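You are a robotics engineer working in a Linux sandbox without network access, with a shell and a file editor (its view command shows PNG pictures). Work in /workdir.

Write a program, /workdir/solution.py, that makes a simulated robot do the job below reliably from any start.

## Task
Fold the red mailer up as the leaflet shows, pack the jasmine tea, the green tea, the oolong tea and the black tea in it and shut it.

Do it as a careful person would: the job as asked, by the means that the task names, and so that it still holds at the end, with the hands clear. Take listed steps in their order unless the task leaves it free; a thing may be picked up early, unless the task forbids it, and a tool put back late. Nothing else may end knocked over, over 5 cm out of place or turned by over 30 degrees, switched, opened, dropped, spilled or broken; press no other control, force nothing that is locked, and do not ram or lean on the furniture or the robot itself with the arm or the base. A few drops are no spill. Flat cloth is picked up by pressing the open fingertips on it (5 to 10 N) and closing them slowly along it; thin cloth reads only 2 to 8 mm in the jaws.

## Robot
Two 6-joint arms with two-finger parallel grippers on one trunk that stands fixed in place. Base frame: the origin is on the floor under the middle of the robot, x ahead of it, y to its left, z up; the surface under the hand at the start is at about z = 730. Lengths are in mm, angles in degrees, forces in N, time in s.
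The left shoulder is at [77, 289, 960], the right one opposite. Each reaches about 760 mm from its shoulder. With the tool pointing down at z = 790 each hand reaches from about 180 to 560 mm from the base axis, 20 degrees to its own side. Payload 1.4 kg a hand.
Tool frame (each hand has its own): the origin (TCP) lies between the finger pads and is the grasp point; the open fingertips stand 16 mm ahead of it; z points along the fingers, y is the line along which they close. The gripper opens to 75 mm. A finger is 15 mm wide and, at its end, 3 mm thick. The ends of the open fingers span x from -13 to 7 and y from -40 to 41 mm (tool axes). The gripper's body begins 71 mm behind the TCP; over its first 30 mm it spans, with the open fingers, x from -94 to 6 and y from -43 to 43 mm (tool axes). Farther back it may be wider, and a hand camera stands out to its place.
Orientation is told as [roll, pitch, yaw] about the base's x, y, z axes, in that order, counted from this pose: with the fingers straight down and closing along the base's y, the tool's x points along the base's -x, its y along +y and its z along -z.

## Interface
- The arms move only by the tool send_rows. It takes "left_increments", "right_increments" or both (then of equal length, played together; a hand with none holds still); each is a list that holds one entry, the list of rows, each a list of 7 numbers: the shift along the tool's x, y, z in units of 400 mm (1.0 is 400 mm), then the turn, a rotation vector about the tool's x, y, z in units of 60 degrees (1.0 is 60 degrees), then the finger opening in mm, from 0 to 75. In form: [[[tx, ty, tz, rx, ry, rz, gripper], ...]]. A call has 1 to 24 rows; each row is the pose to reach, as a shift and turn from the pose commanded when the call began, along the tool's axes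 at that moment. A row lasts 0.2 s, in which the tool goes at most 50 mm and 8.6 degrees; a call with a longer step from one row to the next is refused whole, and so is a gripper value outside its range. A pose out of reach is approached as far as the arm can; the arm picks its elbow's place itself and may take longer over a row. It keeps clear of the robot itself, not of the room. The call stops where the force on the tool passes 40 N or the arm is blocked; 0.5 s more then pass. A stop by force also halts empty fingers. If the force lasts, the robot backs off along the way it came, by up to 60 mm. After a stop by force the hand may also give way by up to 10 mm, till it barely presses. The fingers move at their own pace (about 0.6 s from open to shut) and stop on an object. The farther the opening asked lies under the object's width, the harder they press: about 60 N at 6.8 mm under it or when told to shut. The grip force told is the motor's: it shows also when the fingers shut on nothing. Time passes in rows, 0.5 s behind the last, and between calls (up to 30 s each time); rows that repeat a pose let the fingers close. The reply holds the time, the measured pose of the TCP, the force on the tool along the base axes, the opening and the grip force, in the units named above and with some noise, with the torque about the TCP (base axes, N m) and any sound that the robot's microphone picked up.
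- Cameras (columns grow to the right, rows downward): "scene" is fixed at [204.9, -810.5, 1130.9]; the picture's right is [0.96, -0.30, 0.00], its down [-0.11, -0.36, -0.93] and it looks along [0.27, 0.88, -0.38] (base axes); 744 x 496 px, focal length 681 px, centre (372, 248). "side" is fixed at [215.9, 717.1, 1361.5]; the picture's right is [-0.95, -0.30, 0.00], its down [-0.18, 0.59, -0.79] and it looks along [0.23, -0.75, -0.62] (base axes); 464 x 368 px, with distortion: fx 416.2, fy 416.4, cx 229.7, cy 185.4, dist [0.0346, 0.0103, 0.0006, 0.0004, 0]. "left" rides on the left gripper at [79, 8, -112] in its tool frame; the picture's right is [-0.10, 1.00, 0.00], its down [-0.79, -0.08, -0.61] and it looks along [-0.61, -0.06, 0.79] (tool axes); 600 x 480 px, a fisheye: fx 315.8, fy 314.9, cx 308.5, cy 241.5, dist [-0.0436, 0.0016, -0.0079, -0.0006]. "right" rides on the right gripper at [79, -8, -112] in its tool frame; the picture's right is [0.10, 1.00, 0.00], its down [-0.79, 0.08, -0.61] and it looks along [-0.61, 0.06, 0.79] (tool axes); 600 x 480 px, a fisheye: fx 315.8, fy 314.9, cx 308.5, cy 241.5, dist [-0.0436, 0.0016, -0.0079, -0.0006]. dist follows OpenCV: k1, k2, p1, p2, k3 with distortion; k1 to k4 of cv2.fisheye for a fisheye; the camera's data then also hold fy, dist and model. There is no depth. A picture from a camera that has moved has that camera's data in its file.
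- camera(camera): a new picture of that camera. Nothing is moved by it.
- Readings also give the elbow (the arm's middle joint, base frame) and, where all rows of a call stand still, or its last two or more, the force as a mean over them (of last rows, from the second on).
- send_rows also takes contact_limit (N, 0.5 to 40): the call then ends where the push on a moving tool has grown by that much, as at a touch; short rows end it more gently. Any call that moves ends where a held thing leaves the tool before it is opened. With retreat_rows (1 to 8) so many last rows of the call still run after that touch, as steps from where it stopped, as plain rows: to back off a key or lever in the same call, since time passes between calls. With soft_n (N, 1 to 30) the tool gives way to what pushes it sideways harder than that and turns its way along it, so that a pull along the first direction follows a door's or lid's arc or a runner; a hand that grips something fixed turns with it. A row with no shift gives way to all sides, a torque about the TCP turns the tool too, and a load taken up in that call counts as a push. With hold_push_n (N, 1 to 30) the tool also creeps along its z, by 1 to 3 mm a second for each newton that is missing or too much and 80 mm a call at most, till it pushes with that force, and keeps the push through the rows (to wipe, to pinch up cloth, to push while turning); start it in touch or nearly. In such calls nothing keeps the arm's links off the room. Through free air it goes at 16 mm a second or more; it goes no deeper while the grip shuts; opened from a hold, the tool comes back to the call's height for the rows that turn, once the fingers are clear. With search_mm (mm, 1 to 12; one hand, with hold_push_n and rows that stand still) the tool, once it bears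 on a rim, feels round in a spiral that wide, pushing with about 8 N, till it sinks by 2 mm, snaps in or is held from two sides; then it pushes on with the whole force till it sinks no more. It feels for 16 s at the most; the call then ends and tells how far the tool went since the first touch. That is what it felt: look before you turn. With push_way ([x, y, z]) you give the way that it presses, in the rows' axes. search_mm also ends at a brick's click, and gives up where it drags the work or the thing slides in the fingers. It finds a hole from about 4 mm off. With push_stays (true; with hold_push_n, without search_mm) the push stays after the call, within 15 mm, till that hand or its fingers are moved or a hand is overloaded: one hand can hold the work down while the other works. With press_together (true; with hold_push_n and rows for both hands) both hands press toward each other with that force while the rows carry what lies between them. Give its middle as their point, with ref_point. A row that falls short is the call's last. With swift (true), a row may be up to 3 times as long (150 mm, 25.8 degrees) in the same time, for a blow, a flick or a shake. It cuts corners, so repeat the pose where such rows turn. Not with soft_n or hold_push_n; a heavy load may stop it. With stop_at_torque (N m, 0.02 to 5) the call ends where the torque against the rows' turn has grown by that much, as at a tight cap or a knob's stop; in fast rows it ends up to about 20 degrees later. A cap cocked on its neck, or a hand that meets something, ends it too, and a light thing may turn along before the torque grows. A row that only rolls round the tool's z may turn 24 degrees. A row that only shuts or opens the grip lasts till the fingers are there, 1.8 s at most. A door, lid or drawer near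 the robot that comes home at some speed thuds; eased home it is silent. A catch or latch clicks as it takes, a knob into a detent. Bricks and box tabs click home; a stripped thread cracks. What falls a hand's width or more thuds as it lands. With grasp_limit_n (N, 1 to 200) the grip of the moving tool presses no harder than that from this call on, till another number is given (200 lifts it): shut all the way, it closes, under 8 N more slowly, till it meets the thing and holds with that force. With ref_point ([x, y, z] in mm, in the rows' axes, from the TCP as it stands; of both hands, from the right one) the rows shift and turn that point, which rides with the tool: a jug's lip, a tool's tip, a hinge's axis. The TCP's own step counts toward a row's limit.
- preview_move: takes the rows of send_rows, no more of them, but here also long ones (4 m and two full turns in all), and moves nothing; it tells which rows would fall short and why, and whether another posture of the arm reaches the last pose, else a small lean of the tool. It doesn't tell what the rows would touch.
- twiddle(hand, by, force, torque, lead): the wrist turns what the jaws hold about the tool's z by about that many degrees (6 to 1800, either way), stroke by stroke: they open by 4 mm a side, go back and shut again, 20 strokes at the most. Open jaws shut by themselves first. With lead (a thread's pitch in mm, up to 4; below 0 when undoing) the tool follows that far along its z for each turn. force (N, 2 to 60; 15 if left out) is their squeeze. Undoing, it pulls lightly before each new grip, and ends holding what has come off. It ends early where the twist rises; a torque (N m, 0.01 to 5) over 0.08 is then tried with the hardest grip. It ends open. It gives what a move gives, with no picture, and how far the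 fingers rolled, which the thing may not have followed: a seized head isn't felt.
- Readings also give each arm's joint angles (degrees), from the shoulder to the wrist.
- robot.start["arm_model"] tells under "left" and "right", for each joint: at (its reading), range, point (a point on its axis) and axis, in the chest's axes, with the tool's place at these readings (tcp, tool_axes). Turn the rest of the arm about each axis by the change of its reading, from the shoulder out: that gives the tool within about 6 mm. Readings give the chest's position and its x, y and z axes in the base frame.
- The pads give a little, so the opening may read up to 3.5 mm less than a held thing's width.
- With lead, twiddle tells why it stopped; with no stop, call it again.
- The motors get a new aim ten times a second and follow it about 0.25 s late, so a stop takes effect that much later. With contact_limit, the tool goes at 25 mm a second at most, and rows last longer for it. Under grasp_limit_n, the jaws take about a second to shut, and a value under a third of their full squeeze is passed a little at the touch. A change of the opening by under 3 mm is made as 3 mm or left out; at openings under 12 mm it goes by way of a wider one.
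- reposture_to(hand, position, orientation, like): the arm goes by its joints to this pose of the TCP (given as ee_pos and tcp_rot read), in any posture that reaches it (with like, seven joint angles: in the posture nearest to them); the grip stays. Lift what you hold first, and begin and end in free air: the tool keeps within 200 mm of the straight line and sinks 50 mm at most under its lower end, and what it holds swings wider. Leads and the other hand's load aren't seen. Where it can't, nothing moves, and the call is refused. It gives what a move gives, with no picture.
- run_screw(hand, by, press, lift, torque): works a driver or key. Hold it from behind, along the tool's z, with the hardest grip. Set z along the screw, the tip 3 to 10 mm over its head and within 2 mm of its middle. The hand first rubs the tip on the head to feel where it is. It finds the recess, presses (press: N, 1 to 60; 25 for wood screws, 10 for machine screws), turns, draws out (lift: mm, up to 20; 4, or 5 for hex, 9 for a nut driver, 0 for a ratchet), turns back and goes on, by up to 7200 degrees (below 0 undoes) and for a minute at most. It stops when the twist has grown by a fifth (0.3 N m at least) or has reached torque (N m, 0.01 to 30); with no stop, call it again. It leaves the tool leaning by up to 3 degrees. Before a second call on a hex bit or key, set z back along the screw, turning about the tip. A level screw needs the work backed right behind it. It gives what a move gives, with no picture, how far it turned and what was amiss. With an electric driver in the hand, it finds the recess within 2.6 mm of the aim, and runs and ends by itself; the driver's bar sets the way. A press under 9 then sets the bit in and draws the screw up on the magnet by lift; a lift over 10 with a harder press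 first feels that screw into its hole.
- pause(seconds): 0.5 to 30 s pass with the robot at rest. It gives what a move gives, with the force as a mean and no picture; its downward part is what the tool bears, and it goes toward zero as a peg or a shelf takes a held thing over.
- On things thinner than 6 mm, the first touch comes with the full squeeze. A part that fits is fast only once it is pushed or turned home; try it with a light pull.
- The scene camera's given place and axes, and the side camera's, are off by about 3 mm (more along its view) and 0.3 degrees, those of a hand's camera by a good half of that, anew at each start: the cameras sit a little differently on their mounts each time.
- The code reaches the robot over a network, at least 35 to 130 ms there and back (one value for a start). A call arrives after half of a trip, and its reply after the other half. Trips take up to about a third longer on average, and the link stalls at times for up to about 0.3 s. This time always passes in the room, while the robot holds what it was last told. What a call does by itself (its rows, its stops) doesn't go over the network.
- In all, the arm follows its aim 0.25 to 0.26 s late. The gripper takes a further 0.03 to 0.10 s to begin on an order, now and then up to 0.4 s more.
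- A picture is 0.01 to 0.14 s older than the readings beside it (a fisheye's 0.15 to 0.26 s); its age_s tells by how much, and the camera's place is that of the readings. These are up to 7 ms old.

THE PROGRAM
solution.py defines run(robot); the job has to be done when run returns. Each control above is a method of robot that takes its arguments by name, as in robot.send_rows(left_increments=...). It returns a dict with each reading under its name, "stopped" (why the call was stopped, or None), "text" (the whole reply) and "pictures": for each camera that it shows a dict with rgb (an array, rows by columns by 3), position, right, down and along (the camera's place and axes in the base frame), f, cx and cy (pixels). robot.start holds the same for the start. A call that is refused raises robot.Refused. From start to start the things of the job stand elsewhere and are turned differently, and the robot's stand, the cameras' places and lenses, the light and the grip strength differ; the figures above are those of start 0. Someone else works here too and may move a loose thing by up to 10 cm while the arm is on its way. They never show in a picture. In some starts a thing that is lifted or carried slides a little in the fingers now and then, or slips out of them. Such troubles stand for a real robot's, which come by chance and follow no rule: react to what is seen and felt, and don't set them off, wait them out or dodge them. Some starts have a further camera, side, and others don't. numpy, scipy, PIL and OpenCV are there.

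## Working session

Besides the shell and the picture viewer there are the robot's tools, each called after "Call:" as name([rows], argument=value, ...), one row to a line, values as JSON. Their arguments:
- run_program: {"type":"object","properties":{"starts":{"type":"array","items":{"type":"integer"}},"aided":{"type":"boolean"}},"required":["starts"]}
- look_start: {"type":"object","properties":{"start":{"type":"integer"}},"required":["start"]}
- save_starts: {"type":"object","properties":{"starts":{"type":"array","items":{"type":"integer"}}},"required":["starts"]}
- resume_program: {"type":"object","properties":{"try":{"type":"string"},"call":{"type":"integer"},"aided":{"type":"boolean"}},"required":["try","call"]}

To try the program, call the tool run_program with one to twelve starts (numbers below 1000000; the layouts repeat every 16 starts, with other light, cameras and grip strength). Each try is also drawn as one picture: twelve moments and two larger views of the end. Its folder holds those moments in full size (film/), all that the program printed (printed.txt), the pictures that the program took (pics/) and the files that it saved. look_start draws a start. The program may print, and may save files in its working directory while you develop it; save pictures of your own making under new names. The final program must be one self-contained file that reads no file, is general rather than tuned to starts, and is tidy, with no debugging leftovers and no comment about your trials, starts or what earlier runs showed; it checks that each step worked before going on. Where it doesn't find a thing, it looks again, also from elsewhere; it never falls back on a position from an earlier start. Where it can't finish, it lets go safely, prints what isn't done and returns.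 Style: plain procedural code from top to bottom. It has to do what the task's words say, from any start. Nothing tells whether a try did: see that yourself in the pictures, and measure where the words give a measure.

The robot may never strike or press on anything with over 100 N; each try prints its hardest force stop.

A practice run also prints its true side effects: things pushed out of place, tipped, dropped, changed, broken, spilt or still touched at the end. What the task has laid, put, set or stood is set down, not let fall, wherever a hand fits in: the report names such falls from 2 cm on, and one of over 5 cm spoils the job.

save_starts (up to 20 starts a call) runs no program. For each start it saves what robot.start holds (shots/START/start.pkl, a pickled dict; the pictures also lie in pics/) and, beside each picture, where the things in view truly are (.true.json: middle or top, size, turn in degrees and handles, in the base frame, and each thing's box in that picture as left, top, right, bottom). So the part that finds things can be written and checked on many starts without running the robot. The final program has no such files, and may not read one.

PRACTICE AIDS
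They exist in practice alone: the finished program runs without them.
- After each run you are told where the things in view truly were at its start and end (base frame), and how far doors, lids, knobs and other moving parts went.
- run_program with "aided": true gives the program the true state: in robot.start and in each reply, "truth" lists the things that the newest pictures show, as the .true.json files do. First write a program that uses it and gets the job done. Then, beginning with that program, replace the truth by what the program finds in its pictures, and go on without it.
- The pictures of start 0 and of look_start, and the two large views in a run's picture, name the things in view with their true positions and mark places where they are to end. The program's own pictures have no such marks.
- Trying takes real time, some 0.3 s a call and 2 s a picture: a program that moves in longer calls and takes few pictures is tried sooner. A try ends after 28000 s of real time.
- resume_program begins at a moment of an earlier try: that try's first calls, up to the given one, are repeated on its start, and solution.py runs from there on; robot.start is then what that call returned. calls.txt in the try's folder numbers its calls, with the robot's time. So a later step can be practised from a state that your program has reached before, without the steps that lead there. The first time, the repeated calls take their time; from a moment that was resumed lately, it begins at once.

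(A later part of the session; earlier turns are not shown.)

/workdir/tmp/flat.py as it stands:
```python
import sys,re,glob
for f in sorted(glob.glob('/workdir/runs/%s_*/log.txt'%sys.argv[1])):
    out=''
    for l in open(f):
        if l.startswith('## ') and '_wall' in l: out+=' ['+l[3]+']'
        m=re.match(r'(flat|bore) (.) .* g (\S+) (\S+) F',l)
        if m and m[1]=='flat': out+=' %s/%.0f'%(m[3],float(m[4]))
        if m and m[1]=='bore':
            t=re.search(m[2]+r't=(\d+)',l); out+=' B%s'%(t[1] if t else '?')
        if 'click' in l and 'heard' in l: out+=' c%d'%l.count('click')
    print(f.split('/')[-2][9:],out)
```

```bash
cd /workdir; sed -n 1,340p src/f_steps.py
```

```text
# ---------------------------------------------------------------- finding things

def find_and_calibrate():
    """Find the flat blank, and learn from pictures of it how the arms and the cameras truly stand."""
    s.sightings = []
    for a in s.arm.values():
        a.true, a.mount, a.aim = a.read, a.told_mount, forward(a.read, a.aim_q)[0]
    s.box, _ = find_blank([snap(c, s.robot.start['pictures'][c]) for c in s.fixed])
    for h in HANDS:
        park(h)
    views = [snap(c) for c in s.fixed]
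    box, share = find_blank(views)
    trace(f'blank {share:.2f}')
    if share < .3:
        box, share = find_blank(views + [snap(h) for h in HANDS])
    if share < .2:
        raise Trouble('the mailer is not to be seen')
    s.box = fit_mailer(views, box, {}, (10, 10, 4), {}, (3, .3), (12, 8, 6, 6)).box
    for c in s.fixed:
        sight(c)
    middle = apply(s.box, [50, 0, 0])
    shift = np.clip((middle - [440, 0, 0]) * [.6, .6, 0], [-35, -70, 0], [25, 70, 0])
    for h in HANDS:
        for x, y, z, yaw, pitch, lean in ((430, 150, 860, -10, 15, 40), (440, 60, 830, 10, 20, 0), (400, -20, 820, 45, 40, 5),
                                          (330, 60, 830, 95, 5, 0), (430, 70, 810, 90, 42, -5), (450, 140, 810, 30, 0, 25)):
            poses = [at(shift * k + [x, SIDE[h] * y, z], attitude(h, yaw, pitch, lean), frame=np.eye(4)) for k in (1, .5, 0)]
            travel(h, max(poses, key=lambda M: min(ease(h, [M]), 10)), 60, hold=3)
            if sight(h) and len(s.sightings) % 2 == 0:
                calibrate()
        park(h)
    worst = calibrate()
    trace(f'calibrated {len(s.sightings)} {worst:.1f} {s.box[:3, 3]} {heading(s.box):.1f}')
    box = s.box
    survey(())
    if min(sum(seen[0] == h for seen in s.sightings) for h in HANDS) < 4 or max(np.divide(apart(box, s.box), (4, 1.5))) > 1:
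        raise Trouble('the calibration has failed')
    s.box, s.calibrated = box, True


def find_teas():
    """Find the teas that are not yet packed; for one that is not seen well, look from elsewhere too."""
    names, views = [n for n in TEA_TINT if n not in dict(s.packed)], [snap(c) for c in s.fixed]
    for x, y, z, pitch, sure in ((335, 300, 920, 3, .56), (290, 390, 900, 0, .52), (450, 200, 940, 10, .3)):
        for h in HANDS:
            travel(h, rigid([x, SIDE[h] * y, z], turn(Y, -pitch) @ DOWN), 75, hold=3)
        views += [snap(h) for h in HANDS]
        for name in names[:]:
            place, quality = find_tea(name, views, (455, 0, s.table), (235 if sure > .5 else 280, 520))
            trace(f'{name} {place[:2, 3]} {heading(place):.0f} {quality:.2f}')
            if quality > sure:
                s.teas[name] = place
                names.remove(name)
        if not names:
            break
    for h in HANDS:
        park(h)
    if names:
        raise Trouble(f'the {names[0]} is not to be seen')


# ---------------------------------------------------------------- the teas

def tea_grasp(yaw, pitch, lean, height):
    """The tool across a tea's width, in the tea's frame."""
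    return at([0, 0, height], turn(Z, yaw) @ turn(Y, -pitch) @ turn(X, lean), frame=np.eye(4))


def crowding(name, place):
    """How unwelcome a place is for a tea because of the other teas."""
    return sum(max(0, 100 - norm((place - M)[:2, 3])) / 3 for n, M in s.teas.items() if n != name)


def plan_tea(name, goals, pitches):
    """The hand, grasp and goal that serve best to move a tea; goals are (place, how unwelcome)."""
    place, best = s.teas[name], (-99,)
    for h, yaw, pitch, lean in product(HANDS, (90, -90), pitches, (0, 6, -6, 12, -12, 20, -20)):
        unhandy = abs(pitch - pitches[0]) / 15 + (lean / 7) ** 2 + 2 * (SIDE[h] * place[1, 3] < 0) + 9 * s.missed.count((name, h, pitch))
        if 14 - unhandy > best[0]:
            G, level = (tea_grasp(yaw, pitch, k, 5 + abs(lean) / 5) for k in (lean, 0))
            pick = min(ease(h, [place @ G, backed(place @ G, 35, 25)], 72, name), 14)
            for goal, unwelcome in goals:
                if pick - unhandy - unwelcome > best[0]:
                    goal = goal @ rigid(0, turn(Z, -yaw))
                    score = min(pick, ease(h, [goal @ level, backed(goal @ level, 30)], 56, name)) - unhandy - unwelcome
                    best = max(best, (score, h, pitch, G, level, goal), key=lambda b: b[0])
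    trace(f'plan {name} {best[0]:.0f} {best[1:3]}')
    return best


def in_box(place):
    return bool(s.latched) and (np.abs(local(place)[:2, 3]) < (56, 88)).all()


def over_box():
    """The tool pose from which a hand's camera sees the whole floor of the box."""
    return at([0, 0, 110], turn(Y, -15))


def see_tea(h, name, near, span):
    """Bring a tea's place up to date from a hand's camera; tells how far and by what angle it lies from near."""
    place, quality = find_tea(name, [snap(h)], near[:3, 3], (span, span))
    trace(f'close {name} {place[:2, 3]} {heading(place):.0f} {quality:.2f} {apart(place, near)[0]:.0f}')
    if quality < .3:
        s.teas.pop(name, None)
        raise Trouble(f'the {name} is not where it was')
    s.teas[name] = place @ rigid(0, turn(Z, 180 * (abs(wrap(heading(place) - heading(near))) > 90)))
    return apart(s.teas[name], near)


def move_tea(name, goals, pitches=(15, 0, 30, 42), height=35):
    """Pick a tea up and set it down on the best of the goals, whose x axes give the way of its long side."""
    for _ in range(4):
        score, *choice = plan_tea(name, goals, pitches)
        if score < -6:
            raise Trouble(f'the {name} is out of reach')
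        h, pitch, G, level, goal = choice
        gap, lift = (58, 70) if in_box(s.teas[name]) else (72, 40)
        park(OTHER[h])
        travel(h, backed(s.teas[name] @ G, 35, lift - 15), gap, hold=3)
        if max(np.divide(see_tea(h, name, s.teas[name], 130), (20, 15))) < 1:
            break
    a, place = s.arm[h], s.teas.pop(name)
    s.missed.append((name, h, pitch))
    go(h, backed(place @ G, 20, lift - 25), backed(place @ G, 3, 8), place @ G, step=10, hold=2)
    if not 38 < grip(h, 10) < 52:
        raise Trouble(f'the {h} hand has missed the {name}')
    trace('tea', h)
    a.holds = name, level
    s.missed.pop()
    go(h, backed(a.aim, lift / 8, lift), step=15)
    M = goal @ level
    if in_box(goal):
        seat = local(goal)
        approach(h, local(backed(M, height / 3, height)), a.gap)
        goal = s.box @ seat
        M = goal @ level
    travel(h, backed(M, height / 3, height), hold=3)
    trace('above', h)
    go(h, backed(M, 3, height / 3), backed(M, up=8), step=10, hold=1)
    go(h, backed(M, up=-1), step=3, hold=2)
    trace('down', h)
    a.holds, s.teas[name] = None, goal
    go(h, a.aim, gap=[54], hold=0)
    go(h, backed(a.aim, 6, height / 2), backed(a.aim, height / 3, height), step=15, hold=3)
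    if in_box(goal):
        travel(h, over_box(), 75, hold=3)
    see_tea(h, name, goal, 30)


def station(y, heading, x=405):
    return on_table(x, y, heading)


def work_room():
    """A map, 4 mm to the pixel, of how far each spot of the table is from where the mailer and the hands will go."""
    mask = np.ones((240, 360), np.uint8)
    blank = [panel[3] for panel in PANELS.values()]
    left, right, wing, walls = ([(u0, v0), (u1, v0), (u1, v1), (u0, v1)] for u0, u1, v0, v1 in (
        (-30, 40, 200, 248), (-30, 40, -248, -200), (150, 225, 130, 215), (-115, 115, -190, 190)))
    first, second = station(40, 6, s.work_x), station(45, 22, s.work_x)
    uses = [(dragged(first, t), blank + [left if s.first == L else right]) for t in np.linspace(0, 1, 15)] + [(first, [left, right]), (second, blank + [wing])]
    for box, shapes in uses + [(station(*p), [walls]) for p in ((35, 10), (-10, 20), (35, -13), (-25, 14))]:
        for shape in shapes:
            points = apply(box, np.c_[shape, np.zeros(len(shape))])
            cv2.fillPoly(mask, [np.int32((points[:, 1::-1] + [720, 0]) * 4)], 0, shift=4)
    return cv2.distanceTransform(mask, cv2.DIST_L2, 5) * 4


def tea_outline(place):
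    return apply(place, [(x, y, 0) for x in (-23, 0, 23) for y in (-35, 0, 35)])


def make_room():
    """Move the teas that lie where the folding needs room a little aside."""
    find_teas()
    blank = apply(s.box, RIM_POINT)
    s.far = max(640, blank[:, 0].max() + 10)
    s.work_x = np.clip(s.far - 285, 355, 372)
    teas, s.teas = s.teas, {}
    s.first = max(HANDS, key=lambda side: min(plan_lift(side)[0], plan_drag(side, station(40, 6, s.work_x))[0] / 4) + 3 * SIDE[side])
    s.teas = teas
    known = np.vstack([blank] + [tea_outline(place) for place in s.teas.values()])
    low, high = known.min(0), known.max(0)
    free = work_room()

    def clearance(place):
        i = np.clip((tea_outline(place)[:, :2] + [0, 720]) / 4 + .5, 0, [239, 359]).astype(int)
        return free[i[:, 0], i[:, 1]].min()

    for name in sorted(s.teas, key=lambda n: clearance(s.teas[n])):
        place = s.teas[name]
        if clearance(place) < 8:
            goals = []
            for x in np.arange(max(low[0] + 40, 270), high[0] - 30, 15):
                for y in np.arange(low[1] + 14, 480, 15):
                    goal = on_table(x, y, np.degrees(np.arctan2(y - 300, x - 60)) * (y > 0))
                    goals.append((goal, norm((goal - place)[:2, 3]) / 100 + max(0, 20 - clearance(goal @ rigid(0, turn(Z, 90)))) / 2 + crowding(name, goal)))
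            goals = sorted(goals, key=lambda g: g[1])[:40:4]
            move_tea(name, [(goal, unwelcome - goals[0][1]) for goal, unwelcome in goals])


# ---------------------------------------------------------------- the folding

def hold(h, place):
    """The hand takes its own side of the mailer, the other lets go, and the mailer is slid to place and pressed down."""
    other = OTHER[h]

    def slide(k, goal):
        if max(np.divide(apart(s.box, goal), (12, 4))) > 1:
            if not s.arm[OTHER[k]].holds:
                park(OTHER[k])
            swing([k], {}, goal, down=2)

    if not s.arm[h].holds:
        if h in s.latched:
            name, G = 'floor', at([0, SIDE[h] * 89, 35], turn(Y, -35), frame=np.eye(4))
        else:
            name, G = h + ' inner', grasp(h + ' inner', -10, 30, 25)
        if s.arm[other].holds and s.arm[other].holds[0].endswith('inner'):
            grips = {h: (name, G), other: s.arm[other].holds}
            slide(other, max((between(s.box, place, t) for t in (0, .25, .5, .75, 1)), key=lambda box: min(
                10, *(ease(k, [backed(box @ carried(n, s.angles) @ K, 40, 15)]) for k, (n, K) in grips.items()))))
            anchor(other)
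        take(h, name, G, force=20 if h in s.latched else 40, unsure={} if h in s.latched else {name: 6})
        if h not in s.latched and bend(h + ' outer') > 10:
            swing([h], {h + ' outer': 0, name: 58})
    if s.arm[other].holds:
        let_go(other)
    slide(h, place)
    anchor(h)


def plan_lift(side):
    """The hand and attitude that serve best to give the flat inner wall of a side its first bend."""
    g, options = SIDE[side], []
    for h in HANDS:
        for yaw, u in product((0, 180), (0, 20)):
            for pitch in (25, 17, 33, 10, 41):
                rot = turn(Z, yaw) @ turn(Y, -pitch)
                poses = [lever_pose((u, g * 151), -g * Y, rot, *k) for k in ((0, 72), (-10, 72, 55), (23, 56), (46, 44))]
                poses.append(rigid(-40 * X) @ poses[0])  # where the command lies while the fingertip presses
                options.append((min(ease(h, poses, 72), 14) - abs(pitch - 25) / 8 - abs(u) / 8 - 2 * (h != side), h, rot, u))
    return max(options, key=lambda o: o[0])


def dragged(goal, t):
    """The mailer's place part way to goal; a wide turn is made mostly before it comes near the robot."""
    shifted = between(s.box, goal, t ** 2 if apart(s.box, goal)[1] > 75 else t)
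    return rigid(shifted[:3, 3], between(s.box, goal, t)[:3, :3])


def plan_drag(side, goal):
    """The hand and grasp that bring the mailer farthest toward goal by a side's inner wall, and how far that is."""
    g, name = SIDE[side], side + ' inner'
    grasps = [(h, grasp(name, 0, 27, slant * toe, toe), abs(slant - 22) / 8 + 3 * (h != side))
              for h in HANDS for toe in (1, -1) for slant in (25, 12, 38, 0)]

    def holding(h, G, t, angle, gap=5):
        M = dragged(goal, t) @ carried(name, {name: angle}) @ G
        return ease(h, [M] if gap == 5 else [backed(rigid(dragged(goal, t)[:3, 1] * g * 36 * (angle < 50)) @ M, 40 * (angle > 50), 20)], gap)

    options = []
    for h, G, unhandy in grasps:
        least, way = holding(h, G, 0, 48 if bend(name) < 45 else 68, 36), 0
        for t in np.linspace(0, 1, 11):
            here = min(least, holding(h, G, t, 80))
            if here < 6:
                break
            least, way = here, t
        curl = 0 if side in s.curled else np.clip(max(holding(h, G, t, 135) for t in (0, way)), 0, 14)
        options.append((way * 30 + min(least, 14) + curl - unhandy, h, G, way))
    score, h, G, way = max(options, key=lambda o: o[0])
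    if way < 1:
        way = max((min(10, holding(h, G, t, 58, 30), max(min(holding(k, K, t, 68, 36), holding(k, K, min(t + .3, 1), 80))
                                                         for k, K, _ in grasps)), t) for t in np.arange(0, way + .01, .1))[1]
    curl = max((min(holding(h, G, t, 135), 14), t) for t in (0, way))
    return score, h, G, way, None if curl[0] < 5 or side in s.curled else curl[1]


def free_hand(h):
    if s.arm[h].holds:
        let_go(h)
    if not s.arm[OTHER[h]].holds:
        park(OTHER[h])


def curl_side(side):
    """Bend the inner wall of a side up, bring the mailer to the middle by it and crease it well."""
    g, name = SIDE[side], side + ' inner'
    goal = station(40, 6, s.work_x)
    if bend(name) < 23:
        score, h, rot, u = plan_lift(side)
        trace(f'lift {side} {h} {score:.0f} {u} {rot[:, 2]}')
        free_hand(h)
        wrench(h, name, (u, g * 151), 62, rot, (46, 46))
    for _ in range(4):
        score, h, G, way, curl = plan_drag(side, goal)
        trace(f'take {side} {h} {score:.0f} {way:.1f} {curl}')
        free_hand(h)
        if bend(name) < 45:
            take(h, name, G, {name: 48}, (0, g * 36, 0), 36)
        else:
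            take(h, name, G, {name: bend(name) + 10}, gap=40)
        if s.arm[OTHER[h]].holds:
            let_go(OTHER[h])
            park(OTHER[h])
        swing([h], {name: 80}, hold=0)
        for t, place in [(t, dragged(goal, t)) for t in np.linspace(0, way, int(apart(s.box, goal)[1] / 30) + 2)]:
            if t:
                swing([h], {}, place)
            if curl is not None and t >= curl:
                swing([h], {side + ' top': 55})
                swing([h], {side + ' top': 0}, hold=0)
                s.curled.add(side)
                curl = None
        swing([h], {name: 58})
        if way < 1 or h != side:
            let_go(h)
            s.angles[name] = 58 if side in s.curled else 38
        survey(HANDS, {name: 10})
        if way == 1 and side in s.curled:
            return
    raise Trouble('the mailer could not be brought to the middle')


def raise_back():
    """Crease the left wing, and by it crank the back wall far over."""
    wing = 'left wing'
    if bend('back') > 55:
        return
    hold(R, station(45, 22, s.work_x))
    if bend('back') < 12:
        if bend(wing) < 21:
            rots = [turn(Y, -pitch) for pitch in (32, 38, 44)]
            rot = max(rots, key=lambda r: min(ease(L, [lever_pose((180, 75), -Y, r, *k) for k in ((0, 72), (42, 44))], 72), 5))
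            wrench(L, wing, (180, 75), 57, rot, (42, 42))
        take(L, wing, grasp(wing, 182, 25, -11), {wing: 48}, (0, 36, 0), 36)
        swing([L], {'back': 30, wing: 30})
```

```bash
cd /workdir; sed -n 340,660p src/f_steps.py; sed -n 80,200p dev.py
```

```text
        swing([L], {'back': 30, wing: 30})
    else:
        take(L, wing, grasp(wing, 182, 25, -11), {}, (0, 45, 0), 40, unsure={'back': 6, wing: 6})
    swing([L], {'back': 70, wing: 8})
    swing(HANDS, {}, station(-12, 20, 402))
    anchor(R)
    regrip(L, grasp(wing, 187, 22, -58), 50)
    swing([L], {'back': 110, wing: 3})
    swing([L], {'back': 142, wing: 0})
    swing([L], {'back': 76, wing: -4})
    let_go(L, back=60)
    s.angles.update({'back': 66, wing: 10})
    survey([L], {'back': 10, 'lid': 4, wing: 8})
    require('back', 55)


def raise_front():
    """Crease the front wall, push it over, and press it down hard enough for it to stand upright."""
    hold(R, station(35, 10, 402))
    if bend('front') < 17:
        wrench(L, 'front', (-50, 50), 64, attitude(L, 90, 25), (24, 34, 34))
    if bend('front') < 62:
        rot, point = attitude(L, 90, 20, -25), (2, -18, 16)
        travel(L, at([-130, 40, 25], rot, point), 36)
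        go(L, at([-120, 40, 9], rot, point), step=10)
        overfold(L, 'front', 40, 45, [(11, rot), (90, rot), (155, attitude(L, 90, 20, -10)), (100, rot)], point)
        go(L, backed(s.arm[L].aim, 40, 30), force=np.zeros(3), hold=2)
        s.angles['front'] = 73
        survey([L], {'front': 10})
        require('front', 55)
    A, B = aimed(L, 0, 30, -90), aimed(L, 0, 10, -90)
    poses, forces = arc('front', 30, 50, [(min(62, bend('front') - 10), A), (100, A), (143, B)])
    travel(L, backed(poses[0], 15, 15), 0)
    go(L, poses[0], step=10)
    push(L, poses, forces)
    go(L, arc('front', 30, 50, [(140, B), (158, B)])[0][-1], force=s.box[:3, :3] @ [.3, 0, -.95] * 26, step=4, lever=TIP, hold=11)
    trace('forced', L)
    go(L, poses[-1], force=forces[-1], lever=TIP, step=5, hold=0)
    push(L, poses[:1:-1], np.zeros((len(poses) - 2, 3)))
    go(L, backed(s.arm[L].aim, 30, 20), hold=2)
    s.angles.update({'front': 89, 'left front ear': -34, 'right front ear': -34})
    survey([L], {'front': 6, 'left front ear': 10, 'right front ear': 10, 'back': 3})
    require('front', 78)


def fold_front_ear(h):
    fold(h, h + ' front ear', -85, 35, [(-62, -10, 15, -85), (-40, -10, 15, -85), (20, -45, 45, -105), (90, -100, 40, -95),
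                                        (168, -110, 40, -95), (110, -100, 40, -95)], 78)


def right_front(h):
    """Push the front wall upright again."""
    rot = aimed(h, 0, 30, -90)
    keys = [(min(62, bend('front') - 8), rot), (96, rot), (78, rot)]
    first = arc('front', SIDE[h] * 40, 45, keys)[0][0]
    travel(h, backed(first, 15, 15), 0)
    go(h, first, step=10)
    overfold(h, 'front', SIDE[h] * 40, 45, keys)
    s.angles['front'] = 89
    go(h, backed(s.arm[h].aim, 30, 40), force=np.zeros(3), hold=2)


def astride(h, v, z, tilt, u=34, point=TIP):
    return at([u, SIDE[h] * v, z], turn(X, -SIDE[h] * tilt) @ turn(Y, -54), point)


def raise_side(h):
    """Carry the outer wall of a side upright once, so that it stays raised."""
    if not s.arm[h].holds:
        take(h, h + ' inner', grasp(h + ' inner', -10, 30, 25))
    for outer, inner in ((30, 45), (60, 28), (94, 12), (50, 45)):
        swing([h], {h + ' outer': outer, h + ' inner': inner}, hold=0)
    let_go(h, back=25, up=28)
    s.angles.update({h + ' outer': 38, h + ' inner': 52})


def roll_side(h):
    """Scoop the side up between the open jaws, roll its inner wall in over the ears and rock it home."""
    if rolled(h):
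        approach(h, local(astride(h, 80, 75, 6)), 50)
    else:
        if bend(h + ' outer') < 28:
            raise_side(h)
        approach(h, local(astride(h, 186, 54, 50)), 48, {h + ' outer': 8, h + ' inner': 8, 'front': 4, 'back': 4})
        require(h + ' outer', 24)
        for v, z, tilt, gap in ((160, 59, 50, 48), (130, 68, 50, 48), (103, 68, 48, 50), (74, 62, 45, 52), (73, 50, 31, 46)):
            go(h, astride(h, v, z, tilt), gap=gap, step=10, hold=0)
            trace(str((v, z)), h)
            if tilt == 45 and not s.latched:
                s.angles.update({h + ' outer': 85, h + ' top': 60, h + ' inner': 60})
                swing([OTHER[h]], {'back': 89}, down=6)
    for v, z, tilt, gap in ((74, 42, 17, 39), (76.5, 36, 6, 32), (84.5, 31, 0, 15)):
        go(h, astride(h, v, z, tilt), gap=gap, step=10, hold=0)
        trace(str((v, z)), h)
    s.angles.update({h + ' outer': 90, h + ' top': 85, h + ' inner': 95, h + ' front ear': 90, h + ' back ear': 90})


def bear(h, poses):
    """Go through the poses while pressing down with 30 N, and then drop the push; a stop only ends the press."""
    with suppress(Trouble):
        follow(h, poses, hold=0, hold_push_n=30, push_way=(s.arm[h].command[:3, :3].T @ -Z).tolist())
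    trace('bore', h, THROAT)
    rest(h)


def flatten(h):
    """Shut the jaws on the double wall so that they press it flat, but lightly, for it has to slide in them."""
    for _ in range(8):
        go(h, s.arm[h].aim, gap=[12], hold=1)
        go(h, s.arm[h].aim, gap=[7], hold=1)
        call('pause', seconds=1)
        trace('flat', h, THROAT)
        if opening(h) < 8.5 and 4 < s.reply[h + '_gripper_force'] < 15:
            return


def latch(h):
    """Press the ridge of a side down with the gripper's throat: first with the inner wall hanging free, which sets the
    ridge's crease, and then with the wall squeezed flat, so that both tabs click into their slots."""
    heard, inward = s.heard, s.box[:3, 1] * -SIDE[h] * 2

    def pose(roll, z=62):
        return astride(h, 86, z, -roll, -42, THROAT)

    go(h, pose(4, 68), step=4, lever=THROAT, grasp_limit_n=200)
    for _ in range(5):
        go(h, pose(5), force=-Z * 10, hold=2)
        go(h, pose(3), gap=[24], hold=2)
        go(h, pose(3), force=inward - Z * 24, hold=2)
        bear(h, [pose(roll) for roll in [3] * 8 + [5, 6, 4, 2] * 4])
        if s.heard < heard + 2:
            go(h, pose(1, 64), force=-Z * 2, lever=THROAT, gap=[18], hold=2)
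            flatten(h)
            go(h, pose(1), force=inward - Z * 22, hold=2)
            bear(h, [pose(1)] * 10)
        if s.heard >= heard + 2:
            s.latched.add(h)
            break
    go(h, astride(h, 89, 72, 0, -42, THROAT), gap=[30], hold=0)
    go(h, backed(s.arm[h].aim, up=45), hold=2)
    if h not in s.latched:
        raise Trouble(f'the {h} wall has not clicked home')
    s.angles.update({'front': 90, 'back': 90})
    survey([h], {'front': 4, 'back': 4})


def left_ears():
    hold(R, station(-10, 20, 400))
    survey([L], {'back': 3})
    fold_front_ear(L)
    fold(L, 'left back ear', 87, 36, [(-22, -90, 45, 30), (30, -90, 45, 30), (90, -45, 40, 35), (168, -10, 50, 20), (110, -45, 42, 30)], 78)


def right_ears():
    """The back ear is bent only half way, to serve as a handle."""
    hold(L, station(30, -15))
    survey([R], {'back': 3})
    fold(R, 'right back ear', 87, 36, [(-20, -90, 45, 10), (30, -75, 45, 10), (90, -55, 45, 10), (112, -45, 45, 10), (70, -60, 45, 10)], 48)
    fold_front_ear(R)
    right_front(R)


def rolled(h):
    return bend(h + ' outer') > 70 and bend(h + ' top') + bend(h + ' inner') > 140


def left_wall():
    """The right hand holds the back wall upright by its ear while the left hand rolls its side in."""
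    if L in s.latched:
        return
    place = station(38, -12, 408)
    if bend('left top') < 20:
        hold(L, place)
        survey([R], {'right back ear': 5, 'back': 5, 'front': 4})
    take(R, 'right back ear', grasp('right back ear', 90, 34, -36))
    swing([R], {'back': 89 if rolled(L) else 77}, None if s.arm[L].holds else place, down=6)
    roll_side(L)
    latch(L)


def right_wall():
    if R in s.latched:
        return
    hold(L, station(-25, 14))
    survey([R], {'right back ear': 5, 'back': 4})
    if not rolled(R):
        fold(R, 'right back ear', 97, 36, [(0, -50, 46, -95), (168, -50, 46, -95), (110, -50, 46, -95)], 78)
    roll_side(R)
    let_go(L)
    park(L)
    latch(R)


def leave_at(place, within):
    """See that the box stands at place, with both hands off it."""
    if max(np.divide(apart(s.box, place), (within, within / 2.5))) > 1 or s.arm[R].holds or s.arm[L].holds:
        hold(R, place)
        let_go(R)
        survey(HANDS, {'back': 2, 'lid': 3})


def look_into_box(name):
    """Look for a tea in the box, on its floor and on top of the others."""
    travel(L, over_box(), 75, hold=3)
    views = [snap(L)]
    place, quality = max((find_tea(name, views, apply(s.box, [0, 0, z]), (70, 90)) for z in (2, 22)), key=lambda found: found[1])
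    trace(f'inside {name} {local(place)[:3, 3]} {quality:.2f}')
    if quality > .35 and in_box(place):
        s.teas[name] = place
    park(L)


def seated(name, slots):
    offsets = [inv(slot) @ s.teas[name] for slot, _ in slots]
    return any((np.abs(D[:3, 3]) < (15, 10, 5)).all() and abs(wrap(heading(D) - 90, 180)) < 14 for D in offsets)


def pack(name):
    """Lay a tea into the box: two lie side by side on the floor, two on top of them."""
    leave_at(station(0, 0), 30)
    if name not in s.teas:
        look_into_box(name)
    if name not in s.teas:
        find_teas()
    layer, second = divmod(len(s.packed), 2)
    sides = [-s.packed[-1][1]] if second else [1, -1]

    def slots():
        return [(s.box @ rigid([1, g * 31, 2 + 20 * layer]), 1. * (g * s.teas[name][1, 3] < 0)) for g in sides]

    for _ in range(3):
        if not seated(name, slots()):
            if plan_tea(name, slots(), [36])[0] < 6:
                spots = [on_table(x, np.sign(s.teas[name][1, 3]) * y, 0) for x in (380, 440, 500) for y in (200, 260)]
                move_tea(name, [(spot, crowding(name, spot)) for spot in spots])
            move_tea(name, slots(), [36], 66 - 16 * layer)
    if not seated(name, slots()):
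        raise Trouble(f'the {name} does not lie in its place')
    s.packed.append((name, np.sign(local(s.teas.pop(name))[1, 3])))


def fold_wing(h):
    fold(h, h + ' wing', 161, 38, [(-25, -50, 50, 50), (90, -45, 60, 45), (177, -22, 71, 42), (115, -40, 62, 45)], 85)


def fold_flaps():
    """The right hand holds the lid through its wing while the left hand folds the other wing and the tuck flap."""
    leave_at(station(8, -8, 392), 12)
    take(R, 'right wing', grasp('right wing', 165, -12, -15), {'right wing': 0}, (0, -75, 20), 40, 50,
         {'lid': 3, 'right wing': 6, 'left wing': 6})
    swing([R], {'lid': max(bend('lid'), 0)})
    anchor(R, 4)
    fold_wing(L)
    fold(L, 'tuck', -40, 43, [(-24, 0, 35, 0), (90, 0, 35, 0), (155, 0, 55, 0), (105, 0, 55, 0)], 77)


def fold_last_wing():
    """The left hand holds the front wall while the right hand folds its wing."""
    if not s.arm[R].holds:
        leave_at(station(8, -8, 392), 20)
    take(L, 'front', inv(carried('front', s.angles)) @ at([-55, 45, 40], pointing(-90, 40, -90), frame=np.eye(4)), {}, (-8, 18, 32), 24)
    anchor(L, 8)
    if s.arm[R].holds:
        let_go(R, 40, 75)
    fold_wing(R)
    let_go(L, 24, 40)


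def corner(h, lid, tuck, tilt, slack=0, radius=35):
    """The tool pose and opening that put the near fingertip on the tuck flap and the far finger behind the lid."""
    front = apply(carried('tuck', {'back': 90, 'lid': lid, 'tuck': tuck}), [224 + radius, 0, 0])
    inner, lean = 180 - tuck - lid + tilt, max(0, lid - tilt)
    gap = radius * (sin(inner) + cos(inner) * sin(lean) / cos(lean)) + 2 + slack
    return at(front, pointing(0, tilt, -SIDE[h] * 90), (2, -SIDE[h] * gap / 2, 16)), gap


def on_lid(h, lid, tilt, gap, back=33):
    """The tool pose that puts the far fingertip on the lid."""
    B = apply(carried('lid', {'back': 90, 'lid': lid}), [224 - back, 0, 0])
    return at(B, pointing(0, tilt, -SIDE[h] * 90), (2, SIDE[h] * gap / 2, 16))


def tuck_in(h):
    """Pinch the tuck flap toward the lid, and carry both down till the flap is behind the front wall."""
    leave_at(station(8, -8, 392), 22)
    park(OTHER[h])
    rot, point = pointing(0, 18, -SIDE[h] * 90), (2, -SIDE[h] * 27, 16)
    keys = [(min(bend('tuck'), 90) - 15, rot), (136, rot)]
    approach(h, local(backed(arc('tuck', 0, 36, keys, point)[0][0], 20)), 54)
    poses, forces = arc('tuck', 0, 36, keys, point)
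    go(h, poses[0], step=10, grasp_limit_n=20)
    shift = lead(h, poses, [-Z * 1.7 * norm(force) for force in forces], point)
    trace('rammed', h, point)
    poses, gaps = zip(*[corner(h, 0, 136, 18, slack) for slack in (15, 10, 5, 0)])
    follow(h, [rigid(shift) @ M for M in poses], gaps, [s.arm[h].force], hold=3)
    trace('pinched', h)
    for part in ((4, 8, 12, 16), (20, 25, 30, 35), (40, 45, 50, 55), (60, 65, 70)):
        poses, gaps = zip(*[corner(h, lid, 136, np.interp(lid, [10, 70], [18, 48])) for lid in part])
        follow(h, poses, gaps, -Z * 2, hold=1)
        trace(f'carried {apply(inv(s.box) @ poses[-1], TIP)}', h)
    follow(h, [on_lid(h, 71 + k, 44 - 5.5 * k, gap) for k, gap in enumerate(np.linspace(28, 48, 9))], 48, hold=0)
    trace('opened', h)


def shut(h):
    """Bring the lid down with its flaps inside the walls, and press it home."""
    if bend('lid') < 35:
        tuck_in(h)
    else:
        approach(h, local(backed(on_lid(h, bend('lid'), 0, 48), up=25)), 48)
        go(h, on_lid(h, min(bend('lid'), 78), 0, 48), on_lid(h, 78, 0, 48), step=6, hold=0)
    follow(h, [on_lid(h, lid, 0, 48) for lid in (82, 86, 90)], forces=-Z * 8, lever=(2, SIDE[h] * 24, 16), hold=4)
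    trace('pressed', h, (2, SIDE[h] * 24, 16))
    lid = 90 - (tip(h, (2, SIDE[h] * 24, 16))[2] - 59) * .75
    go(h, backed(s.arm[h].aim, up=60), force=[np.zeros(3)], step=10, hold=3)
    trace('free', h)
    s.angles.update({'lid': min(lid, 90), 'tuck': 90, 'left wing': 90, 'right wing': 90})
    park(h)
    survey(HANDS, {'lid': 10})
    s.angles['lid'] = min(bend('lid'), lid - 5)
    require('lid', 80)
    def rest(h,lift=0):
        a=s.arm[h]; a.command=forward(a.read,a.motors)[0]; a.aim,a.aim_q,a.force,a.way=tool(h),a.q,np.zeros(3),np.zeros(6)
    core.rest=rest; globals()['rest']=rest
    s.dry_gap=True

def trace(tag,h=None,point=TIP):
    if s.dry: return
    if h: print(tag,h[0],tip(h,point),'g',s.reply[h+'_finger_gap'],s.reply[h+'_gripper_force'],'F',s.reply[h+'_wrist_force'],end=' ')
    if tag.startswith('TROUBLE'): tag+=' '+str([(f.name,f.lineno) for f in traceback.extract_tb(sys.exc_info()[2])][1:]); builtins.print(s.n,tag[:150])
    state('' if h else tag)
core.trace=trace
_est=core.estimate
def ab(n): return ''.join(w[0] for w in n.split()) if ' ' in n else n
def estimate(views,box,angles,unsure,loose):
    t0=time.process_time(); fit=_est(views,box,angles,unsure,loose)
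    T=true_angles(); fresh={short(n) for n,t in s.truth.items() if 'now' in t and t['call']>s.n-len(views)}
    tb=true_box() if 'red mailer' in s.truth else fit.box
    if s.__dict__.get('keep',1): pickle.dump(dict(views=[(v.name,{**v.picture,'rgb':int(v.picture['rgb'].sum())},v.camera,v.balls) for v in views],box=box,angles=dict(angles),sd=unsure,loose=loose,T=T,fresh=fresh,tbox=tb,table=s.table),open('sv%03d.pkl'%s.n,'wb'))
    D=inv(tb)@fit.box
    print('  sv',s.n,'off',D[:2,3].round(),'%.1f'%heading(D),'moved %.0f %.0f'%apart(box,fit.box),'q %.2f'%fit.quality,'%.0fs'%(time.process_time()-t0),' '.join('%s %.0f/%.0f%s'%(ab(n),fit.angles.get(n,0),T.get(n,np.nan),'' if n in fresh else '?') for n in loose if n in unsure or fit.angles.get(n,0)!=angles.get(n,0) or n in fresh and abs(T[n]-fit.angles.get(n,0))>12))
    return fit
core.estimate=estimate
_persist=core.persist
def persist(step,*a):
    save('c%d'%s.n); print('##',step.__name__,*a,'call',s.n,'t',s.reply.get('clock'),'real %.0f'%(time.time()-T0)); _persist(step,*a)
core.persist=persist
T0=time.time()
def steps(robot,names,start=None):
    if start: load(robot,start)
    else: begin(robot)
    for i,n in enumerate(names):
        print('##',n,'call',s.n,'t',s.reply.get('clock')); exec(n,core.__dict__); save('c%d'%s.n)
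def whole(robot,start=None,first=None):
    "the whole job, or from a checkpoint and the step of that name on"
    if start:
        core.begin=lambda r: load(r,start); core.STEPS[:]=core.STEPS[[x[1].__name__+''.join(x[2:3]) for x in core.STEPS].index(first):]
    try: core.run(robot)
    except Exception: print(traceback.format_exc()); builtins.print(traceback.format_exc()[-400:])
    look('END',L,R); print('real %.0f'%(time.time()-T0),'clock',s.reply['clock'],'calls',s.n)
```

```bash
cd /workdir; grep -n -B12 -A8 "TROUBLE" runs/116_start22/log.txt | cut -c1-260 | head -80; sed -n 478,484p runs/116_start22/calls.txt | cut -c1-250; cat tmp/ed.py; python tmp/flat.py 116 | head -60
```

```text
133-swung r [-11.7 -86.1  91.1] g 1.9 35.1 F [-3.8, -6.8, 0.0]  T 398 -22 13  rfe=89 ro=88 rt=-2 ri=22 rbe=90 lfe=90 lo=90 li=96 lt=84 lw=11
134-swung r [ -11.7 -132.4   76.5] g 1.9 34.9 F [6.5, 4.6, -1.9]  T 399 -22 13  rfe=89 ro=49 rt=-1 ri=48 rbe=90 lfe=90 lo=90 li=97 lt=84 lw=11
135-  sv 472 off [3. 0.] 0.4 moved 1 0 q 0.90 0s front 94/91 back 89/91 ro 41/41 ri 49/49
136-(160, 59) r [  30.5 -160.2   55.2] g 47.9 0.1 F [3.1, -1.0, -4.6]  T 399 -22 13  rfe=89 ro=43 ri=53 rbe=90 lfe=90 lo=90 li=97 lt=84 lw=11
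137-(130, 68) r [  32.9 -130.5   65.7] g 47.9 0.1 F [3.7, -1.1, -3.7]  T 399 -22 13  rfe=89 ro=54 rt=2 ri=71 rbe=90 lfe=90 lo=90 li=97 lt=84 lw=11
138-(103, 68) r [  34.8 -104.2   65.5] g 50.9 0.5 F [3.1, -0.2, -4.6]  T 399 -22 13  rfe=89 ro=62 rt=4 ri=85 rbe=90 lfe=90 lo=90 li=97 lt=84 lw=11
139-(74, 62) r [ 35.7 -79.   60.5] g 50.9 0.0 F [3.3, -1.6, -1.2]  T 399 -22 13  rfe=90 ro=90 rt=2 ri=73 rbe=90 lfe=90 lo=90 li=97 lt=84 lw=11
140-(73, 50) r [ 37.5 -76.6  51.4] g 44.8 0.1 F [-1.0, -1.1, -3.0]  T 399 -22 13  rfe=90 ro=90 rt=6 ri=96 rbe=90 back=91 lfe=90 lo=90 li=97 lt=84
141-(74, 42) r [ 37.7 -76.4  45.6] g 38.0 0.2 F [-0.2, -2.9, -3.3]  T 399 -22 14  rfe=90 ro=90 rt=8 ri=112 rbe=90 back=91 lfe=90 lo=90 li=97 lt=84
142-(76.5, 36) r [ 37.9 -78.4  40.2] g 31.2 0.7 F [-3.1, -3.7, 5.2]  T 399 -22 14  rfe=90 ro=90 rt=9 ri=126 rbe=90 back=91 lfe=90 lo=90 li=97 lt=84
143-  ! 480 stopped in row 1 (right hand): the held thing left the tool; the commanded pose is now the measured one
144-  ! 481 stopped in row 1 (right hand): the held thing left the tool; the commanded pose is now the measured one
145:TROUBLE the move ended early: stopped in row 1 (right hand): the held thing left the tool; the commanded pose is now the measured one [('right_wall', 1759), ('roll_side', 1664), ('go', 510), ('follow', 500), ('play', 490), ('send', 39), ('send', 444), ('se
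146-  sv 501 off [ 4. -1.] 0.1 moved 26 6 q 0.91 3s front 92/91 back 89/91 lid 2/-0 tuck 1/0 lw 12/11 rfe 85/89 rbe 90/89 ro 51/51 ri 93/74 rw 1/0
147-  sv 505 off [ 5. -1.] 0.2 moved 1 0 q 0.92 0s ri 93/74
148-took l [-0.8 90.2 34.3] g 7.6 35.3 F [-2.2, 2.6, 0.7]  T 373 -10 7  rfe=89 front=91 back=91 lfe=90 lo=90 li=98 lt=82 lw=11
149-swung l [ 0.1 92.  34.4] g 7.6 35.0 F [-3.6, 5.6, 5.1]  T 398 -21 13  rfe=89 front=91 back=91 lfe=90 lo=90 li=98 lt=82 lw=11
150-  sv 515 off [ 3. -2.] 0.2 moved 4 1 q 0.94 1s back 89/91 rbe 90/89?
151-  sv 519 off [ 3. -1.] -0.1 moved 1 0 q 0.89 1s front 96/91 back 89/91? ro 49/50 ri 90/74
152-(160, 59) r [  33.4 -160.7   57.5] g 47.9 0.0 F [2.8, -1.2, -5.5]  T 399 -21 13  ro=50 rt=17 ri=74 rbe=89 lfe=90 lo=90 li=98 lt=82 lw=11
153-(130, 68) r [  32.5 -130.2   67.5] g 47.9 0.0 F [2.8, -1.3, -4.8]  T 399 -21 13  rfe=89 ro=50 rt=17 ri=74 rbe=89 lfe=90 lo=90 li=98 lt=82
478 662.9 s send_rows
479 663.9 s send_rows
480 665.8 s send_rows
481 667.1 s send_rows
482 667.9 s reposture_to
483 668.7 s reposture_to
484 670.0 s send_rows
FILES={k:'/workdir/src/'+v for k,v in dict(a='a_math.py',b='b_model.py',c='c_arm.py',d='d_see.py',e='e_job.py',f='f_steps.py',g='g_run.py').items()}
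FILES['dev']='/workdir/dev.py'
def sub(a,b):
    hits=[(f,open(f).read()) for f in FILES.values()]; n=sum(t.count(a) for f,t in hits)
    assert n==1,(a,n)
    for f,t in hits:
        if a in t: open(f,'w').write(t.replace(a,b))
def body(name,new):
    hits=[f for k,f in FILES.items() if k!='dev' and '\ndef %s('%name in open(f).read()]; assert len(hits)==1,name
    t=open(hits[0]).read(); i=t.index('\ndef %s('%name)+1; j=t.find('\n\n\n',i)
    new=new.strip('\n')
    if j<0: t=t[:i]+new+'\n' if new else t[:i].rstrip('\n')+'\n'
    else: t=t[:i]+new+t[j:] if new else t[:i]+t[j+3:]
    open(hits[0],'w').write(t)
16  [l] B84 7.1/42 7.8/8 c2 B89 [r] B80 7.1/30 7.1/29 7.8/7 c2 B87
17  [l] B92 7.8/19 7.5/38 7.5/41 7.5/41 7.5/40 7.5/40 7.5/41 7.5/39 B71 c2 B95 [r] B81 7.0/34 7.2/28 7.4/27 7.4/27 7.4/26 7.7/6 c2 B90
18  [l] B88 7.4/21 7.4/38 8.0/6 c2 B91 [r] B90 7.4/26 7.4/24 7.4/24 7.4/24 7.4/24 7.4/24 7.0/32 7.7/6 c2 B91
19  [l] B82 8.1/8 c2 B85 [r] B80 7.0/52 7.8/8 c2 B86
20  [l] B53 7.6/8 B72 B90 6.8/54 7.6/9 c2 B90 [r] B87 7.6/8 c2 B90
21  [l] B76 7.0/52 7.7/8 B72 B85 7.0/54 7.7/8 c2 B91 [r] B77 7.7/6 c2 B91
22  [l] B87 7.6/10 c2 B85 [r] B76 7.2/15 7.2/14 c2 B88
23  [l] B88 8.0/10 c2 B91 [r] B88 7.5/16 7.4/25 7.4/27 7.4/28 7.8/6 c2 B90
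24 
25  [l] B90 7.7/9 c2 B91 [r] B88 7.0/53 7.7/9 c2 B91
26  [l] B81 7.8/10 c2 B88 [r] B85 7.1/56 7.8/8 c2 B90
27 
```

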